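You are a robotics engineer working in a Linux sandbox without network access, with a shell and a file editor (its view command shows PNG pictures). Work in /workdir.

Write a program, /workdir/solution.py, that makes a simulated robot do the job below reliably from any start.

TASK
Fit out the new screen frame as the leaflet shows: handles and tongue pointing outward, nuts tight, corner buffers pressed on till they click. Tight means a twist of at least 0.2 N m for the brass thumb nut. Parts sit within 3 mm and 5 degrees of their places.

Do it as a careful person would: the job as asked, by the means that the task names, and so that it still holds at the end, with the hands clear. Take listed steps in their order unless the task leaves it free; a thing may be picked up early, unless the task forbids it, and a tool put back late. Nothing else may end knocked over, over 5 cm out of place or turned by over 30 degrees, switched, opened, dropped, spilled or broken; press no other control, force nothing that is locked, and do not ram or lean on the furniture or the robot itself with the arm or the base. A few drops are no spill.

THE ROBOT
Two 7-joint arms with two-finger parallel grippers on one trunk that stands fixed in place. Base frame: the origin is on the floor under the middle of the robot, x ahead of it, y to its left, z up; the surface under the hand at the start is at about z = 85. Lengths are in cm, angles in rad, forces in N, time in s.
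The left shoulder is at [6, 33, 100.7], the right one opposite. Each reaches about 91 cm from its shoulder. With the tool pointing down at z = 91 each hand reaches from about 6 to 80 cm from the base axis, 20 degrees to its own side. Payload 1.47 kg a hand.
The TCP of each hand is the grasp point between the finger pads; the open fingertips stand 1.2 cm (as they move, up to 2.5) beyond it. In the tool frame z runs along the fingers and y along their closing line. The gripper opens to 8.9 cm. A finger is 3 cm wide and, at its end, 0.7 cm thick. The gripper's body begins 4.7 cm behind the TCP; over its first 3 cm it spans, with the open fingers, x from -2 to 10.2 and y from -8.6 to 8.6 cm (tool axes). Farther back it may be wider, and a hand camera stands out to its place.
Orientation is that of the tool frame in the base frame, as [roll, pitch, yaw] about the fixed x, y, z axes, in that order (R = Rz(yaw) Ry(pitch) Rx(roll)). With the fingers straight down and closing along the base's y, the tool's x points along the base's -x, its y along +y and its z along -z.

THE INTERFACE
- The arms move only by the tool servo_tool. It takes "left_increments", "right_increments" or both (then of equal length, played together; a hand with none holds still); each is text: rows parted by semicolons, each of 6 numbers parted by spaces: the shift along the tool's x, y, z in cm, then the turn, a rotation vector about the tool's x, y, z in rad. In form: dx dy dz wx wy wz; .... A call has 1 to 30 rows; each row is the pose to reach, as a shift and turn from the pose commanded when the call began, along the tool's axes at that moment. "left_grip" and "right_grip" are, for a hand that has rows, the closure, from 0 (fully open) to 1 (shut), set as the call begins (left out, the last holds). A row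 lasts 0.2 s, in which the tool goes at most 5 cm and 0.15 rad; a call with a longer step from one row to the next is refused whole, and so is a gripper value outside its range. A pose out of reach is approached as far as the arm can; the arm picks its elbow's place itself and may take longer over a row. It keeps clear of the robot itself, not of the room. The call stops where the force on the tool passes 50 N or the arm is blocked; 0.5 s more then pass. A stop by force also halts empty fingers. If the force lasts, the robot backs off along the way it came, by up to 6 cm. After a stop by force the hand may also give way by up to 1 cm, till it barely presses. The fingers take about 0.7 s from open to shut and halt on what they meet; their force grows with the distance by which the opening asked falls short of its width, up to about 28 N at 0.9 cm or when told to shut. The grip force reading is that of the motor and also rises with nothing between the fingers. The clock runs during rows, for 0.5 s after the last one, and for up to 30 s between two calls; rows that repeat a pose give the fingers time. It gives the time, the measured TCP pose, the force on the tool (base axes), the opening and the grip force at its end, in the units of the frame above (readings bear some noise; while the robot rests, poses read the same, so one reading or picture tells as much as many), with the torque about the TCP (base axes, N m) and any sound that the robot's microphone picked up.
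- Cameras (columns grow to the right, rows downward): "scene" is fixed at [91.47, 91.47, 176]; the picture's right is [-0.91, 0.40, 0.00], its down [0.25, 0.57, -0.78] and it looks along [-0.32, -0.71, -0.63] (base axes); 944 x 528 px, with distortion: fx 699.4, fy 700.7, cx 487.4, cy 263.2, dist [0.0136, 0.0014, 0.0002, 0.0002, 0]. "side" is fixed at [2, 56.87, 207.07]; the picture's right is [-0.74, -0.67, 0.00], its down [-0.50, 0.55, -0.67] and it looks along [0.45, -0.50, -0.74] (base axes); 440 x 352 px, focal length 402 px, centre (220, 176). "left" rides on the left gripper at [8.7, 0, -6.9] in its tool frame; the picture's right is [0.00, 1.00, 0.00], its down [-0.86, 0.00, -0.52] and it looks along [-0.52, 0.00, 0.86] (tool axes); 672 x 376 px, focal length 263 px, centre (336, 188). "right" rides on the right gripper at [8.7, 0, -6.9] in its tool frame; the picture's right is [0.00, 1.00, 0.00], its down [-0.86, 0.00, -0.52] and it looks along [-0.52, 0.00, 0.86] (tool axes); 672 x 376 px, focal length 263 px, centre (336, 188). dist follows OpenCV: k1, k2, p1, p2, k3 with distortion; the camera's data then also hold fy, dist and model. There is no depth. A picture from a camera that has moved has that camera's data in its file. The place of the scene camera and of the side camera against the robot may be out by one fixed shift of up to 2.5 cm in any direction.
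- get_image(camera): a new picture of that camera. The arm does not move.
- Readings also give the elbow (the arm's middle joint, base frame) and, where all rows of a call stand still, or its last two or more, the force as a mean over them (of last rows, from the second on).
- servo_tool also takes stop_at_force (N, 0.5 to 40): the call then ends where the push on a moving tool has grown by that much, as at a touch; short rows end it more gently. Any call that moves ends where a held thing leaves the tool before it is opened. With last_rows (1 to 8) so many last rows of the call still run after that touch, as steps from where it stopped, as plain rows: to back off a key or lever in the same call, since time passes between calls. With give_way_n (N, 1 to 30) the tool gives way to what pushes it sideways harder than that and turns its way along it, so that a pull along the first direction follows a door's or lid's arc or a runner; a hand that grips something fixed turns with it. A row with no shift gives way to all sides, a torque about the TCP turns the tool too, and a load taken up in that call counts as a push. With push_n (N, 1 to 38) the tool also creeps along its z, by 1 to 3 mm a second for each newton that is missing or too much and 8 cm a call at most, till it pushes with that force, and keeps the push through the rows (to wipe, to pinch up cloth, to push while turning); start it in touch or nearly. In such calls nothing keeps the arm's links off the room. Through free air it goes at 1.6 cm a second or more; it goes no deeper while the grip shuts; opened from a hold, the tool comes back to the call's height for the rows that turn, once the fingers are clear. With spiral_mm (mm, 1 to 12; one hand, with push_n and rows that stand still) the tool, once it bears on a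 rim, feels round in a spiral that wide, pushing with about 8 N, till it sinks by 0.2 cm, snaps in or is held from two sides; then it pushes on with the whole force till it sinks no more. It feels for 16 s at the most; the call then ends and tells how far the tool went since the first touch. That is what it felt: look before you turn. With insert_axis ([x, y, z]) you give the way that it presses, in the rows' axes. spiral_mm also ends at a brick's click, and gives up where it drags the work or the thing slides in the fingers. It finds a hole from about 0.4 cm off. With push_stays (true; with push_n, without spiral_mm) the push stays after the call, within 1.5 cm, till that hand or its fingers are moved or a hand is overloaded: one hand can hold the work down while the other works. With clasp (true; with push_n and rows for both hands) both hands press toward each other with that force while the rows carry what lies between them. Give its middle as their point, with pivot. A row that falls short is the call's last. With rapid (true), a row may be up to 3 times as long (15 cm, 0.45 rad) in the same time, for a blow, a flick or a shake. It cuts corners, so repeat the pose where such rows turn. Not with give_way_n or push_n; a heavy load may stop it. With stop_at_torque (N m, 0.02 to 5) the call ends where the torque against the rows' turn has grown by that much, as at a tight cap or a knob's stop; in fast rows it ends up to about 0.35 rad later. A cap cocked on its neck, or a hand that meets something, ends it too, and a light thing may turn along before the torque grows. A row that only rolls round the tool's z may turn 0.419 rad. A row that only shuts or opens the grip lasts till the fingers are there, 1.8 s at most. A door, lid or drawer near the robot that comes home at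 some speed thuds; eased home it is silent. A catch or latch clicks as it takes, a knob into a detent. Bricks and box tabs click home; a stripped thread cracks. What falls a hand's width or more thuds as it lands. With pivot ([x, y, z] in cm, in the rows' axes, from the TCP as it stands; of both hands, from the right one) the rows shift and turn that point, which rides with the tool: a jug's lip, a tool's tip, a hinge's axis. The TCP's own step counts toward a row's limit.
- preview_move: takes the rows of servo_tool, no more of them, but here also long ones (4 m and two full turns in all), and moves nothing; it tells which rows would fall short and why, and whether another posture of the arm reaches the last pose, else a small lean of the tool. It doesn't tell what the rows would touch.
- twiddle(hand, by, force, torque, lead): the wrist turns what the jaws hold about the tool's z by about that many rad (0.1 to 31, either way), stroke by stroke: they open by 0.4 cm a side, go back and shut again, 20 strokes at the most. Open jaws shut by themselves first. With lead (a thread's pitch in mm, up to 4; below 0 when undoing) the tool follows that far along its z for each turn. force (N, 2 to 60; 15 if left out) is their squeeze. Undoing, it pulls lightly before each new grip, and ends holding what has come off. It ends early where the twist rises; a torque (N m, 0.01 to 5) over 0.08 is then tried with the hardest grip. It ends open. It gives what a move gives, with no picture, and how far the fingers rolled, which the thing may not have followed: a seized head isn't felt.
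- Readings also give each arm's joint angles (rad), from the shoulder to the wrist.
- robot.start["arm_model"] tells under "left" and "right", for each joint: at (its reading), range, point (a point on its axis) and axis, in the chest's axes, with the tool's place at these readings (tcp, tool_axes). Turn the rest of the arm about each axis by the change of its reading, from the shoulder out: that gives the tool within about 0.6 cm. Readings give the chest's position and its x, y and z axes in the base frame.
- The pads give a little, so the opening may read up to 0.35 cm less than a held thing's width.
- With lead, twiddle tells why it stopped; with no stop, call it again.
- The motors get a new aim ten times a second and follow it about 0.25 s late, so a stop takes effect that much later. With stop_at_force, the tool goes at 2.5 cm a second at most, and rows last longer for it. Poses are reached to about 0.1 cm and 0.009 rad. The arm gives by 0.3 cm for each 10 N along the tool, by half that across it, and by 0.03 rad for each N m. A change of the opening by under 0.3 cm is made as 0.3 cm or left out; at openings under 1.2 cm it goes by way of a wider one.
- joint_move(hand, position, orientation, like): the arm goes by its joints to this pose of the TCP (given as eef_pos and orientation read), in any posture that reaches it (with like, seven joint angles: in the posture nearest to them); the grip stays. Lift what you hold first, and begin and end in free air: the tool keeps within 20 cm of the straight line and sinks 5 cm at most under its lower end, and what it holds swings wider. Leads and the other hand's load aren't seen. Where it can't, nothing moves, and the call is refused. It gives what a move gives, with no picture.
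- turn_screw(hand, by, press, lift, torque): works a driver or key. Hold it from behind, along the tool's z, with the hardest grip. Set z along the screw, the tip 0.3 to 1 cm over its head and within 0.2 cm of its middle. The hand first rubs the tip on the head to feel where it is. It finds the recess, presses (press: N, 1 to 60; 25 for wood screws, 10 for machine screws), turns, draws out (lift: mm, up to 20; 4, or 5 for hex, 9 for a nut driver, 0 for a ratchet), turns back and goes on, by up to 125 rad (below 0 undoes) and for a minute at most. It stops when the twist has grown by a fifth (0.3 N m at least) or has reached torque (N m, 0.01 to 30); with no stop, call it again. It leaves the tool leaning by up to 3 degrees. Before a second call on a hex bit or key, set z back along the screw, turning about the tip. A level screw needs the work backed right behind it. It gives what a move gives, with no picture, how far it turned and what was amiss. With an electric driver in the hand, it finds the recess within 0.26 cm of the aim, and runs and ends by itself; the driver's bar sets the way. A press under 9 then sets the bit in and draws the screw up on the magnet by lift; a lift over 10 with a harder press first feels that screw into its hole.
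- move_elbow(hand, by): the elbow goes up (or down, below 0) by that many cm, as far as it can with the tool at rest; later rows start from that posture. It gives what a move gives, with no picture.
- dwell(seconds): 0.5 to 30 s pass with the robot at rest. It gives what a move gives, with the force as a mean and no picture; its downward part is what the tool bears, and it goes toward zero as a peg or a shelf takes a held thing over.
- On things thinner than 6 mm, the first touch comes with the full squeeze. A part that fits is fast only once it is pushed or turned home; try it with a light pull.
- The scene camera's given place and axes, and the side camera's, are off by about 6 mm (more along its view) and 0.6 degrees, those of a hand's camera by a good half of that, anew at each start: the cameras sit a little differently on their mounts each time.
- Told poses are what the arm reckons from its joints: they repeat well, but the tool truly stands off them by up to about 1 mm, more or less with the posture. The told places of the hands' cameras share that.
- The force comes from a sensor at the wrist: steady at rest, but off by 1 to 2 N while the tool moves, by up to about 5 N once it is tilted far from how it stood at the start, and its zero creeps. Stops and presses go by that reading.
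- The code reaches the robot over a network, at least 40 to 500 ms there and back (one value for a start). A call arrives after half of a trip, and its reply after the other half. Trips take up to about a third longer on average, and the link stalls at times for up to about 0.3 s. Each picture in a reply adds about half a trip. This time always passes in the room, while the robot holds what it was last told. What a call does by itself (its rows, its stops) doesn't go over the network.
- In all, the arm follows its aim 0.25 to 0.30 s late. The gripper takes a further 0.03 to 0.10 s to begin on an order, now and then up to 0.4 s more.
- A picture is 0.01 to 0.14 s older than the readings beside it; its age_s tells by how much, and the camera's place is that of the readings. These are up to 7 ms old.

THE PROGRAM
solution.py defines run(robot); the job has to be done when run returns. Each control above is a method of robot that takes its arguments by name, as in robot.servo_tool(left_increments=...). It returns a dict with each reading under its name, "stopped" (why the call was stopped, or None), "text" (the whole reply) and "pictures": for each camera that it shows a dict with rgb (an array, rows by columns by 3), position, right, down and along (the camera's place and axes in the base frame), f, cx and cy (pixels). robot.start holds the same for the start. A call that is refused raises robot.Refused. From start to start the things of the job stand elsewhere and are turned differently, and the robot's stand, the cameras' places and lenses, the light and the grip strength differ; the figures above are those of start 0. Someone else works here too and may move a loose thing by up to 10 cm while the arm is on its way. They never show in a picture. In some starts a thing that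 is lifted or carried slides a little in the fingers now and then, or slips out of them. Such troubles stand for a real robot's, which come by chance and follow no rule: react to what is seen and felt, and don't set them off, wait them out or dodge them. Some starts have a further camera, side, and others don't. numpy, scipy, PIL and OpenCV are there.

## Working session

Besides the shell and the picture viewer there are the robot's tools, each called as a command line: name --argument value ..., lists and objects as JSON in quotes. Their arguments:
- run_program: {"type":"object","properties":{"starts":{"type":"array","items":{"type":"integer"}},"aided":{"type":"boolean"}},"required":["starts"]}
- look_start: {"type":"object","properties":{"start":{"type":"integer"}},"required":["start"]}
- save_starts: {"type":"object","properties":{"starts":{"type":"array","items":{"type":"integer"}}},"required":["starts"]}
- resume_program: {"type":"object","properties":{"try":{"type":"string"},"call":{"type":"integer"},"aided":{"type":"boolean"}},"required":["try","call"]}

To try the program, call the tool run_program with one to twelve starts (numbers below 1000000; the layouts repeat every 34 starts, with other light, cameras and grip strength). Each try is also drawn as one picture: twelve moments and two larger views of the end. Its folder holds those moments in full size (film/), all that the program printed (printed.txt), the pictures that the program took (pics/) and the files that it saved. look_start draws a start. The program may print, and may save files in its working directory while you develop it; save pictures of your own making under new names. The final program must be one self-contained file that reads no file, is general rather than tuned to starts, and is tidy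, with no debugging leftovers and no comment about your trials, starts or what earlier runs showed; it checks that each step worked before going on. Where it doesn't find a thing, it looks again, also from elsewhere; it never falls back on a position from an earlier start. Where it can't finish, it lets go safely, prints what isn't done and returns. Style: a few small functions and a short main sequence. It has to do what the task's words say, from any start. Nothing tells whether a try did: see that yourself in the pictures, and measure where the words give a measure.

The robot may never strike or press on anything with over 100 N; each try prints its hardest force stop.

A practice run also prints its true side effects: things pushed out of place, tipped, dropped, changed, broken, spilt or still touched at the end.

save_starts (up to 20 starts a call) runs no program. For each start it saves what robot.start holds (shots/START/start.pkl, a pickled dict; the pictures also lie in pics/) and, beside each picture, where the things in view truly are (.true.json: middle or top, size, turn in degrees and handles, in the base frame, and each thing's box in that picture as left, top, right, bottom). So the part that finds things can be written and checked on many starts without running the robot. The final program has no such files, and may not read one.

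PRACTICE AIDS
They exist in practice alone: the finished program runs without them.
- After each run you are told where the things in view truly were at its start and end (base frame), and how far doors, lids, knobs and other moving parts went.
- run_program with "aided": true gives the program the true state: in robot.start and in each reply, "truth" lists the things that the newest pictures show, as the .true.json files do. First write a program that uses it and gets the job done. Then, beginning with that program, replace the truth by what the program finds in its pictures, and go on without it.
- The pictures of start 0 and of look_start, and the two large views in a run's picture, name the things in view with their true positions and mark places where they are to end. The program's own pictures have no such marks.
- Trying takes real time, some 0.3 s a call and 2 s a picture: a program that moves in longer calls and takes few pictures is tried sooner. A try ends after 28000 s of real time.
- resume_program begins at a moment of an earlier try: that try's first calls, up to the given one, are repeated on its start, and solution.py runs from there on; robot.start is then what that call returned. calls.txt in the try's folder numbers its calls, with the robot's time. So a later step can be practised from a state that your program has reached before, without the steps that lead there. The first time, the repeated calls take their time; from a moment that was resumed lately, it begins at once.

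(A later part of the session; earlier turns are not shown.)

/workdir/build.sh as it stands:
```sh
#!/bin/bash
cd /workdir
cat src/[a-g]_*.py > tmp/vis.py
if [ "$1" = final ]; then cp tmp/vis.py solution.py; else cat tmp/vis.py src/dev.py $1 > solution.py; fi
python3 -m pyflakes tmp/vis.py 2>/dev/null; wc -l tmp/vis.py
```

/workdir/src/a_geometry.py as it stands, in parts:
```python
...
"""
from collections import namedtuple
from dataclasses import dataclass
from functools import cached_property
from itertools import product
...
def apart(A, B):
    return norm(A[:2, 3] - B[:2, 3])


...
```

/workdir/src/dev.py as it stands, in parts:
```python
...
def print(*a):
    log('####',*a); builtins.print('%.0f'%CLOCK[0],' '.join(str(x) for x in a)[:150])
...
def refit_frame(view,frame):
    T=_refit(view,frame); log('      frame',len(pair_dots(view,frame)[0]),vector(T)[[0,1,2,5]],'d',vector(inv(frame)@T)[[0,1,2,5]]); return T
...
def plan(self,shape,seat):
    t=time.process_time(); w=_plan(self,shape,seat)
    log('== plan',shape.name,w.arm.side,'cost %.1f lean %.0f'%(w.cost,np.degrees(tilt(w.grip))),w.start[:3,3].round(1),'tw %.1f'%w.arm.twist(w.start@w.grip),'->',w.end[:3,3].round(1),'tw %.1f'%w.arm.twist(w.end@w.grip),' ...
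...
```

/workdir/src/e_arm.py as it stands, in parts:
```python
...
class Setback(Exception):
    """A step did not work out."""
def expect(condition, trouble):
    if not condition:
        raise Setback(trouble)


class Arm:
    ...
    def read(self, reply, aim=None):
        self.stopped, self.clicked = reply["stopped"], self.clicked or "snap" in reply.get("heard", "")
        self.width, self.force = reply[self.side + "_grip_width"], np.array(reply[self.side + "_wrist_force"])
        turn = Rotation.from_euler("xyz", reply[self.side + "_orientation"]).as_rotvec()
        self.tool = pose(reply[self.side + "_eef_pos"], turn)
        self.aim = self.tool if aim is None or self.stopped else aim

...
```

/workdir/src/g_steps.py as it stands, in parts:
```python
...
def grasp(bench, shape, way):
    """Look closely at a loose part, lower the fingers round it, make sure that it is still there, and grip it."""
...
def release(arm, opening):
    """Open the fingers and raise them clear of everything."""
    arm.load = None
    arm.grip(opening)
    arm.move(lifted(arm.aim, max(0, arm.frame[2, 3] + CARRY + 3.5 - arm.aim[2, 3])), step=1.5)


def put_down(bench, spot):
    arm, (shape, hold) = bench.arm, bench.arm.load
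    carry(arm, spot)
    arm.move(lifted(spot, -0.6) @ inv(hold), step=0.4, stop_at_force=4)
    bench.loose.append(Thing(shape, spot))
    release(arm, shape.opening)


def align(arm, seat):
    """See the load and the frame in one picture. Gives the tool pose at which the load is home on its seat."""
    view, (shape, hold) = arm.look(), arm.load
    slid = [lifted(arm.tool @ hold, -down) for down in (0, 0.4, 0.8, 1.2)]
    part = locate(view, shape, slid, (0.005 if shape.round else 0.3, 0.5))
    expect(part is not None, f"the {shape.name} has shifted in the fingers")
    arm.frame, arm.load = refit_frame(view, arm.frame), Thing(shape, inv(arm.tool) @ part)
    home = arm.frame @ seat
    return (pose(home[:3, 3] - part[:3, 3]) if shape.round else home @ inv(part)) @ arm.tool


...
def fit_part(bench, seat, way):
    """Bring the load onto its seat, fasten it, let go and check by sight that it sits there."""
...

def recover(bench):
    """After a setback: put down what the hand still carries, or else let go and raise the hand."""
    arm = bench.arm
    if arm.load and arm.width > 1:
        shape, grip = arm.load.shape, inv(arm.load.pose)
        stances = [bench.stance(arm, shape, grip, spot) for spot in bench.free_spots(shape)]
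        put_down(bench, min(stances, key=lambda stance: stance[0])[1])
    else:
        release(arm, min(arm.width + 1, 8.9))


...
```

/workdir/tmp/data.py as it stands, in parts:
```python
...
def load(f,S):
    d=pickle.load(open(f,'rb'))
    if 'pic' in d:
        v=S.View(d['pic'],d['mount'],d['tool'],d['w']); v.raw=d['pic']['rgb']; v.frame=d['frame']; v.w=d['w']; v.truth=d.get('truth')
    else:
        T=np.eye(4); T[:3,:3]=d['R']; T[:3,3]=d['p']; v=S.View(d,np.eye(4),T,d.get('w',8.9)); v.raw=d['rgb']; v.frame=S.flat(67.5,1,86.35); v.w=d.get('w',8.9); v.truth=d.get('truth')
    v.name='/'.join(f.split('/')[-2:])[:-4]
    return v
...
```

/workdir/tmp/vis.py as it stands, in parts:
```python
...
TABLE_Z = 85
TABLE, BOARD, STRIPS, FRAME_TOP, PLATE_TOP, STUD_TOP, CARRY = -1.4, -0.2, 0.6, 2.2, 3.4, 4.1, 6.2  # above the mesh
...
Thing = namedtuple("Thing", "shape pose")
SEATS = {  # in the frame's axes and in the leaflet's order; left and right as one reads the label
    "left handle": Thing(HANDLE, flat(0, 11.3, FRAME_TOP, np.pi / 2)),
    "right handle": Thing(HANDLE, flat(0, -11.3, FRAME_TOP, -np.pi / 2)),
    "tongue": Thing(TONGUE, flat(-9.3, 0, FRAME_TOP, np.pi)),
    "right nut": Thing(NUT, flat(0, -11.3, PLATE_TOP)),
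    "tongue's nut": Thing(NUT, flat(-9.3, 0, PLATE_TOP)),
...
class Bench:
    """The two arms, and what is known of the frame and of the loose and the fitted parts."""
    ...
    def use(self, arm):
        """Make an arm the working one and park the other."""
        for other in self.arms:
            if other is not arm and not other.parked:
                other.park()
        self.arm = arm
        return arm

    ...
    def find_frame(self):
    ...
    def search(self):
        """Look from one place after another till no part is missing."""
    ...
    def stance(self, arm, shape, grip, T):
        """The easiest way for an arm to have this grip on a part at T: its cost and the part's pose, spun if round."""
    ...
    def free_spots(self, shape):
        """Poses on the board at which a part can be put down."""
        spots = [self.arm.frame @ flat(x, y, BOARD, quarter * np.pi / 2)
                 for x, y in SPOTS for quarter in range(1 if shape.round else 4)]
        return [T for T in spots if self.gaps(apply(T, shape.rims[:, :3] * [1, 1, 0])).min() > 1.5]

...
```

```bash
cd /workdir && grep -v "^   \[v" runs/020_start14/log.txt | awk 'NR>28' | grep -v "roll<screw\|grip<screw\|grasp<install\|carry<" | cut -c1-190 | awk '/^ 388.3/{f=1} f' | sed -n 1,100p
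```

```text
 388.3 r lower<fit_part           p [58.36  1.04 95.28] e [ 0.1  -0.    0.05] r 0.002 f [-1.1  0.4 -1.2] mz 0.02 w 2.66 q3 0.2 q7 0.1  
 390.9 r lower<fit_part           p [58.29  1.04 93.51] e [ 0.03 -0.    0.99] r 0.002 f [-0.5  0.2 -0.5] mz 0.04 w 2.66 q3 0.2 q7 0.1 stopped in row 8 (right hand): the force on the tool cha
 394.1 r screw_nut<fit_part       p [58.23  0.92 93.47] e [-0.1  -0.17 -0.3 ] r 0.005 f [-3.2 -2.7 -3.6] mz 0.05 w 2.66 q3 -0.2 q7 2.2  
 395.2 r screw_nut<fit_part       p [58.23  0.92 93.47] e [-0.1  -0.17 -0.  ] r 0.005 f [-4.6 -3.7  0.4] mz 0.03 w 2.66 q3 -0.2 q7 2.2  
 490.4 r screw_nut<fit_part       p [58.23  1.05 92.73] e  r 0.000 f [-0.7 -0.1 -0.8] mz 0.00 w 4.03 q3 0.3 q7 -0.6 the twist at the wrist rose to the torque asked for {'fingers rolled': 0.9
 491.4 r grip<release             p [58.23  1.05 92.73] e [0. 0. 0.] r 0.000 f [-0.6  0.  -0.9] mz 0.01 w 4.03 q3 0.3 q7 -0.6  
 493.0 r release<fit_part         p [58.24  1.11 96.09] e [0.01 0.06 0.04] r 0.000 f [-0.5 -0.1 -1.1] mz 0.02 w 4.03 q3 0.3 q7 -0.6  
      frame 16 [67.565  1.119 86.395  0.005] d [-0.011  0.049  0.045 -0.002]
      locate nut q 0.95 [58.23  0.98 89.73] d [-0.03 -0.1  -0.07] [ 0.002 -0.006  0.   ] truth [58.2, 1.1, 90.6] yaw -85.0 tilt 0
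== plan nut right cost 11.3 lean 0 [ 66.9 -18.9  86. ] tw 1.3 -> [52.   8.  86.2] tw 0.1 cpu 0.8
      locate nut q 0.98 [ 66.98 -19.1   86.  ] d [ 0.06 -0.17 -0.04] [-0.002 -0.001  0.   ] truth [67.0, -19.0, 87.0] yaw -90.0 tilt 0
      locate nut q 0.86 [ 66.97 -19.11  86.15] d [-0.01 -0.1  -0.  ] [-0.001  0.004  0.   ] truth [67.0, -19.0, 87.0] yaw -90.0 tilt 0
 507.0 r grip<grasp               p [ 66.98 -19.03  89.03] e [0. 0. 0.] r 0.000 f [-0.8 -0.3 -0.9] mz 0.01 w 2.66 q3 0.3 q7 -1.3  
      locate nut q 0.79 [ 67.   -19.12  86.15] d [ 0.02 -0.11 -0.  ] [-0.003  0.003  0.   ] truth [67.0, -19.0, 87.0] yaw -90.0 tilt 0
 518.1 r put_down<install         p [52.01  8.02 89.04] e [-0.08 -0.03  0.61] r 0.007 f [-0.2  0.3 -0.7] mz 0.02 w 2.66 q3 0.3 q7 0.0 stopped in row 18 (right hand): the force on the tool ch
 519.4 r grip<release             p [52.    8.02 89.03] e [-0.01  0.   -0.01] r 0.000 f [-0.5  0.  -1. ] mz 0.01 w 4.22 q3 0.3 q7 0.0  
 521.3 r release<put_down         p [51.99  8.07 96.03] e [-0.02  0.05 -0.02] r 0.002 f [-0.8  0.2 -0.5] mz 0.02 w 4.22 q3 0.3 q7 0.0  
== plan nut left cost 2.7 lean 0 [52.   8.  86.2] tw -0.0 -> [67.5 12.4 89.8] tw 0.1 cpu 0.1
 525.5 r park<use                 p [ 39.87 -39.95 111.18] e [-0.13  0.05  0.18] r 0.004 f [-0.3 -0.3 -1.3] mz 0.02 w 4.22 q3 -0.2 q7 0.1  
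 526.8 r park<use                 p [ 40.02 -40.02 111.07] e [ 0.02 -0.02  0.07] r 0.003 f [ 0.2 -0.3 -1.1] mz 0.01 w 4.22 q3 0.0 q7 -0.0  
      locate nut q 1.00 [51.93  8.2  85.93] d [-0.1   0.23 -0.22] [ 0.    -0.003  0.   ] truth [52.1, 8.1, 87.0] yaw -135.0 tilt 0
      locate nut q 0.91 [52.09  8.12 86.26] d [-0. -0. -0.] [-0.004 -0.005 -0.   ] truth [52.1, 8.1, 87.0] yaw -135.0 tilt 0
 540.4 l grip<grasp               p [52.09  8.16 89.14] e [-0.02 -0.03 -0.08] r 0.002 f [-0.6  0.   0.3] mz 0.02 w 2.48 q3 0.4 q7 0.1  
      locate nut q 1.00 [52.12  8.16 86.26] d [ 0.03  0.04 -0.  ] [-0.001 -0.005  0.   ] truth [52.1, 8.1, 87.0] yaw -142.0 tilt 0
      locate nut q 0.95 [67.45 12.34 92.63] d [ 0.   -0.   -0.07] [ 0.002 -0.007 -0.   ] truth [67.4, 12.3, 93.4] yaw -127.0 tilt 0
      frame 20 [67.603  1.062 86.335  0.002] d [ 0.126  0.031 -0.128  0.   ]
 549.2 l lower<fit_part           p [67.66 12.28 95.16] e [ 0.07 -0.06  0.08] r 0.000 f [-0.2 -0.1 -0.5] mz 0.02 w 2.48 q3 0.2 q7 0.1  
 551.7 l lower<fit_part           p [67.59 12.33 93.32] e [ 0.   -0.01  0.93] r 0.005 f [ 0.8 -0.9 -3.6] mz 0.01 w 2.48 q3 0.2 q7 0.1 stopped in row 8 (left hand): the force on the tool chan
 554.8 l screw_nut<fit_part       p [67.58 12.28 93.5 ] e [ 0.   -0.05 -0.08] r 0.006 f [-1.5 -1.5 -7.7] mz 0.00 w 2.48 q3 0.6 q7 -2.1  
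 555.9 l screw_nut<fit_part       p [67.57 12.32 93.37] e [-0.01 -0.01  0.09] r 0.005 f [-1.6 -0.4 -5.1] mz -0.01 w 2.48 q3 0.6 q7 -2.1  
 649.6 l screw_nut<fit_part       p [67.72 12.39 92.91] e  r 0.000 f [-0.3 -0.1  0. ] mz 0.02 w 3.85 q3 0.1 q7 0.5 the twist at the wrist rose to the torque asked for {'fingers rolled': 0.19
 650.7 l grip<release             p [67.72 12.39 92.91] e [0. 0. 0.] r 0.000 f [-0.4 -0.1  0. ] mz 0.02 w 4.25 q3 0.1 q7 0.5  
 652.2 l release<fit_part         p [67.73 12.41 96.03] e [ 0.01  0.02 -0.01] r 0.002 f [-0.3  0.   0. ] mz 0.02 w 4.25 q3 0.1 q7 0.5  
      frame 17 [67.626  1.058 86.347  0.004] d [ 0.022 -0.004  0.012  0.002]
      locate nut q 0.98 [67.51 12.38 89.68] d [-0.07  0.02 -0.07] [-0.    -0.007 -0.   ] truth [67.5, 12.4, 90.6] yaw 122.0 tilt 0
== plan buffer left cost 1.9 lean 20 [61.  34.6 86.2] tw -0.0 -> [76.9 12.4 88.5] tw 0.0 cpu 0.2
      locate buffer q 1.00 [61.07 34.55 86.23] d [ 0.09 -0.02  0.03] [ 0.    -0.006  0.   ] truth [61.1, 34.5, 87.8] yaw -90.0 tilt 0
      locate buffer q 1.00 [61.06 34.53 86.14] d [ 0.02 -0.02  0.  ] [ 0.001 -0.009  0.   ] truth [61.1, 34.5, 87.8] yaw -90.0 tilt 0
 667.1 l grip<grasp               p [60.14 34.63 89.96] e [ 0.   -0.01  0.  ] r 0.000 f [-0.1 -0.3  0. ] mz 0.03 w 2.29 q3 0.0 q7 -0.0  
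      locate buffer q 1.00 [61.05 34.69 86.14] d [0.01 0.14 0.  ] [ 0.015 -0.009  0.   ] truth [61.1, 34.6, 87.8] yaw -90.0 tilt 2
      locate buffer q 0.96 [76.82 12.38 92.57] d [-0.    0.    0.01] [ 0.001 -0.005  0.   ] truth [76.8, 12.3, 94.2] yaw -105.0 tilt 1
      frame 14 [67.566  1.059 86.374  0.004] d [-0.038 -0.003  0.039  0.002]
 676.4 l lower<fit_part           p [75.97 12.56 95.83] e [-0.05 -0.06 -0.07] r 0.000 f [-0.2 -0.5 -0.2] mz 0.05 w 2.29 q3 0.1 q7 0.1  
 680.5 l lower<fit_part           p [76.   12.53 92.76] e [-0.02 -0.09  0.66] r 0.003 f [-0.9  0.  -5.3] mz 0.00 w 2.37 q3 0.1 q7 0.1 stopped in row 16 (left hand): the force on the tool cha
 683.7 l push<press_buffer        p [76.01 12.61 92.37] e  r 0.000 f [1.3 0.  2.5] mz 0.04 w 2.37 q3 0.1 q7 0.1  
 685.0 l grip<release             p [75.92 12.56 92.15] e [-0.09 -0.05 -0.22] r 0.009 f [ 0.1 -0.2 -0.5] mz 0.03 w 3.92 q3 0.1 q7 0.1  
 686.5 l release<fit_part         p [75.91 12.59 95.77] e [-0.1  -0.02 -0.3 ] r 0.009 f [ 0.  -0.4 -0.5] mz 0.04 w 3.92 q3 0.1 q7 0.1  
      frame 11 [67.556  1.032 86.374  0.002] d [-0.01  -0.028  0.001 -0.001]
      locate buffer q 1.00 [76.83 12.37 88.54] d [-0.    0.02 -0.04] [-0.001 -0.011 -0.   ] truth [76.9, 12.3, 90.2] yaw -105.0 tilt 0
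== plan buffer right cost 2.1 lean 20 [ 60.9 -19.   86.3] tw 0.0 -> [ 76.9 -10.2  88.6] tw -0.0 cpu 0.2
 693.3 l park<use                 p [ 40.28  40.06 111.15] e [0.28 0.06 0.15] r 0.007 f [ 0.   0.  -0.1] mz 0.01 w 3.92 q3 -0.1 q7 0.0  
 694.6 l park<use                 p [ 40.06  39.97 110.98] e [ 0.06 -0.03 -0.02] r 0.002 f [-0.1  0.2  0.1] mz 0.01 w 3.92 q3 -0.0 q7 0.0  
      locate buffer q 1.00 [ 60.97 -19.01  86.25] d [ 0.09 -0.   -0.02] [ 0.001 -0.007 -0.   ] truth [61.0, -19.0, 87.8] yaw -90.0 tilt 0
      locate buffer q 0.96 [ 60.97 -19.01  86.15] d [0.02 0.01 0.  ] [-0.004 -0.013  0.   ] truth [61.0, -19.0, 87.8] yaw -90.0 tilt 0
 707.9 r grip<grasp               p [ 60.09 -19.2   90.  ] e [-0.03  0.09 -0.01] r 0.002 f [-0.6 -0.2 -1. ] mz 0.01 w 2.29 q3 0.2 q7 0.0  
      locate buffer q 1.00 [ 60.91 -18.99  86.15] d [-0.04  0.03 -0.  ] [-0.003 -0.007 -0.   ] truth [61.0, -18.9, 87.8] yaw -90.0 tilt 0
      locate buffer q 1.00 [ 76.94 -10.25  92.5 ] d [-0.   -0.   -0.02] [-0.002 -0.005 -0.   ] truth [77.0, -10.2, 94.2] yaw -90.0 tilt 1
      frame 12 [67.423  0.956 86.473  0.005] d [-0.154 -0.113  0.123 -0.001]
 716.8 r lower<fit_part           p [ 76.   -10.52  96.01] e [-0.   -0.    0.13] r 0.002 f [-0.5  0.1 -1.2] mz 0.01 w 2.29 q3 0.2 q7 0.1  
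 720.6 r lower<fit_part           p [ 76.02 -10.51  93.13] e [0.02 0.01 0.87] r 0.001 f [-0.6 -0.3 -1. ] mz 0.02 w 2.29 q3 0.2 q7 0.1 stopped in row 15 (right hand): the force on the tool ch
 723.5 r push<lower               p [ 76.   -10.54  92.47] e  r 0.000 f [-2.1 -0.8  9.6] mz 0.02 w 2.37 q3 0.2 q7 0.1  
 725.9 r push<lower               p [ 75.97 -10.55  92.5 ] e  r 0.000 f [1.3 0.6 2.1] mz 0.00 w 2.37 q3 0.2 q7 0.1  
 728.2 r push<press_buffer        p [ 76.   -10.54  92.47] e  r 0.000 f [-2.  -0.7 11.3] mz 0.00 w 2.37 q3 0.2 q7 0.1  
 730.5 r push<press_buffer        p [ 75.94 -10.55  92.39] e  r 0.000 f [-3.2 -1.2 16.7] mz 0.01 w 2.37 q3 0.2 q7 0.1  {'heard': 'snap'}
 733.7 r push<press_buffer        p [ 75.96 -10.55  92.4 ] e  r 0.000 f [1.3 0.4 1.9] mz -0.02 w 2.37 q3 0.2 q7 0.1  
 735.0 r grip<release             p [ 75.84 -10.59  92.15] e [-0.12 -0.04 -0.25] r 0.011 f [-0.7  0.5 -1. ] mz -0.02 w 3.92 q3 0.2 q7 0.1  
 736.6 r release<fit_part         p [ 75.9  -10.55  96.02] e [-0.06  0.   -0.15] r 0.009 f [-0.7  0.2 -0.7] mz -0.01 w 3.92 q3 0.2 q7 0.1  
      frame 11 [67.426  0.97  86.466  0.005] d [ 0.003  0.013 -0.006 -0.   ]
      locate buffer q 1.00 [ 76.79 -10.31  88.58] d [ 0.01 -0.02 -0.09] [ 0.002 -0.007  0.   ] truth [76.8, -10.3, 90.2] yaw -90.0 tilt 0
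== plan buffer right cost 0.0 lean 0 [ 61.  -31.1  86.2] tw -0.0 -> [ 58.2 -10.4  88.7] tw 0.1 cpu 0.2
      locate buffer q 1.00 [ 60.99 -30.94  86.2 ] d [0.03 0.11 0.  ] [-0.001 -0.009 -0.   ] truth [61.0, -31.0, 87.8] yaw -90.0 tilt 0
      locate buffer q 1.00 [ 61.02 -30.99  86.27] d [-0.   -0.04  0.  ] [ 0.004 -0.005 -0.   ] truth [61.0, -31.0, 87.8] yaw -90.0 tilt 0
 750.1 r grip<grasp               p [ 61.02 -30.96  89.76] e [-0.01  0.   -0.01] r 0.000 f [-0.8 -0.1 -0.6] mz 0.01 w 2.29 q3 0.1 q7 0.1  
      locate buffer q 0.96 [ 61.   -30.94  86.27] d [-0.02  0.   -0.  ] [ 0.008 -0.004 -0.   ] truth [61.0, -30.9, 87.8] yaw -90.0 tilt 0
      locate buffer q 0.86 [ 58.18 -10.43  92.74] d [ 0.   -0.    0.01] [-0.002 -0.001  0.   ] truth [58.2, -10.4, 94.3] yaw -60.0 tilt 1
      frame 3 [67.423  0.956 86.473  0.005] d [0. 0. 0. 0.]
 759.1 r lower<fit_part           p [ 58.23 -10.32  95.72] e [0.   0.03 0.  ] r 0.000 f [-0.5 -0.6 -0.7] mz 0.01 w 2.29 q3 0.3 q7 -0.0  
 762.9 r lower<fit_part           p [ 58.27 -10.25  92.9 ] e [0.04 0.1  1.05] r 0.002 f [-0.8  1.  -1.5] mz 0.03 w 2.37 q3 0.3 q7 -0.0 stopped in row 15 (right hand): the force on the tool c
 765.8 r push<lower               p [ 58.29 -10.25  92.27] e  r 0.000 f [-2.   0.5 10.4] mz 0.03 w 2.37 q3 0.3 q7 -0.0  
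 768.2 r push<lower               p [ 58.25 -10.27  92.29] e  r 0.000 f [-0.7  0.7  2.2] mz 0.04 w 2.37 q3 0.3 q7 -0.0  
 770.5 r push<press_buffer        p [ 58.29 -10.25  92.27] e  r 0.000 f [-3.  -0.2 11.7] mz 0.03 w 2.37 q3 0.3 q7 -0.0  
 772.8 r push<press_buffer        p [ 58.24 -10.23  92.14] e  r 0.000 f [-1.6 -1.  16.5] mz 0.06 w 2.41 q3 0.3 q7 -0.0  {'heard': 'snap'}
 776.1 r push<press_buffer        p [ 58.21 -10.23  92.15] e  r 0.000 f [-0.7  0.2  1.6] mz 0.03 w 2.41 q3 0.3 q7 -0.0  
 777.3 r grip<release             p [ 58.19 -10.27  92.04] e [-0.02 -0.04 -0.11] r 0.009 f [-0.7 -0.5 -0.7] mz 0.02 w 3.85 q3 0.3 q7 -0.0  
 778.8 r release<fit_part         p [ 58.08 -10.24  96.12] e [-0.13 -0.01 -0.05] r 0.010 f [-0.6  0.  -1.1] mz 0.03 w 3.85 q3 0.3 q7 -0.0  
      frame 3 [67.423  0.956 86.473  0.005] d [0. 0. 0. 0.]
      locate buffer q 1.00 [ 58.18 -10.27  88.63] d [-0.    0.12 -0.04] [ 0.006 -0.01   0.   ] truth [58.2, -10.3, 90.2] yaw -60.0 tilt 0
== plan buffer right cost 1.2 lean 10 [ 61.  -25.   86.6] tw 0.1 -> [58.1 12.2 88.7] tw 0.1 cpu 0.1
      locate buffer q 1.00 [ 60.98 -24.98  86.23] d [ 0.01  0.03 -0.34] [-0.001 -0.012  0.   ] truth [61.0, -25.0, 87.8] yaw -90.0 tilt 0
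      locate buffer q 1.00 [ 61.01 -24.98  86.27] d [ 0. -0.  0.] [-0.001 -0.01   0.   ] truth [61.0, -25.0, 87.8] yaw -90.0 tilt 0
 793.3 r grip<grasp               p [ 60.49 -25.19  89.98] e [ 0.   -0.01  0.  ] r 0.000 f [-0.8 -0.1 -0.6] mz 0.01 w 2.29 q3 0.2 q7 -0.1  
      locate buffer q 1.00 [ 61.   -25.    86.27] d [-0.01 -0.03 -0.  ] [-0.004 -0.006 -0.   ] truth [61.0, -25.0, 87.8] yaw -90.0 tilt 0
      locate buffer q 0.90 [58.05 12.19 92.46] d [-0.   -0.   -0.06] [ 0.002 -0.009 -0.   ] truth [58.1, 12.2, 94.1] yaw -60.0 tilt 1
      frame 17 [67.607  1.025 86.336  0.005] d [ 0.184  0.068 -0.137 -0.   ]
 803.3 r lower<fit_part           p [57.95 11.93 95.69] e [ 0.01  0.03 -0.04] r 0.002 f [-0.6 -0.1 -0.5] mz 0.01 w 2.29 q3 0.4 q7 0.0  
 807.5 r lower<fit_part           p [57.95 11.93 92.5 ] e [0.01 0.03 0.49] r 0.000 f [-1.2 -0.2  0.1] mz 0.00 w 2.37 q3 0.4 q7 0.0 stopped in row 15 (right hand): the force on the tool chang
 809.8 r push<press_buffer        p [57.92 11.93 92.46] e  r 0.000 f [-2.1 -0.7 11.5] mz -0.01 w 2.37 q3 0.4 q7 0.0  
 812.0 r push<press_buffer        p [57.86 11.92 92.35] e  r 0.000 f [-2.3 -1.5 16.4] mz -0.01 w 2.37 q3 0.4 q7 0.0  {'heard': 'snap'}
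 815.3 r push<press_buffer        p [57.86 11.93 92.36] e  r 0.000 f [-0.7  0.   2.1] mz 0.00 w 2.37 q3 0.3 q7 0.0  
 816.6 r grip<release             p [57.83 11.9  92.26] e [-0.03 -0.03 -0.1 ] r 0.000 f [-1.1 -0.1 -0.5] mz -0.01 w 3.92 q3 0.3 q7 0.0  
```

```bash
cd /workdir && python3 - <<'EOF'
p='src/g_steps.py'; s=open(p).read()
s=s.replace('''    arm.frame, arm.load = refit_frame(view, arm.frame), Thing(shape, inv(arm.tool) @ part)
    home = arm.frame @ seat
''','''    arm.load = Thing(shape, inv(arm.tool) @ part)
    home = refit_frame(view, arm.frame) @ seat
''')
i=s.index('def recover(bench):')
s=s[:i]+'''def free_hand(bench):
    """Put down what the hand still carries, or else open it and raise it."""
    arm = bench.arm
    if arm.load and arm.width > 1:
        shape, grip = arm.load.shape, inv(arm.load.pose)
        stances = [bench.stance(arm, shape, grip, spot) for spot in bench.free_spots(shape)]
        expect(stances, "there is no room on the board")
        put_down(bench, min(stances, key=lambda stance: stance[0])[1])
    elif arm.tool[2, 3] < TABLE_Z - TABLE + CARRY + 3:
        release(arm, min(arm.width + 1, 8.9))
    arm.load = None


def install(bench, seat):
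    """Fetch a part, by way of a free spot if need be, and fit it. Starts over after a setback."""
    for _ in range(8):
        try:
            free_hand(bench)
            bench.search()
            home = bench.arm.frame @ seat.pose
            way = bench.plan(seat.shape, home)
            grasp(bench, seat.shape, way)
            if apart(way.end, home) < 0.01:
                return fit_part(bench, seat, way)
            put_down(bench, way.end)
        except (Setback, bench.arm.robot.Refused) as trouble:
            print("Trying again:", trouble)
    raise Setback(f"the {seat.shape.name} could not be fitted")


def run(robot):
    bench, to_do = Bench(robot), list(SEATS)
    try:
        bench.find_frame()
        while to_do:
            install(bench, SEATS[to_do[0]])
            del to_do[0]
        print("The frame is fitted out.")
    except (Setback, robot.Refused) as trouble:
        print(f"Stopped: {trouble}. Not done: {', '.join(to_do)}.")
        with suppress(Setback, robot.Refused):
            free_hand(bench)
    bench.use(None)
'''
open(p,'w').write(s)
p='src/a_geometry.py'; s=open(p).read()
s=s.replace("from collections import namedtuple\n","from collections import namedtuple\nfrom contextlib import suppress\n")
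open(p,'w').write(s)
EOF
./build.sh
```

```text
767 tmp/vis.py
```

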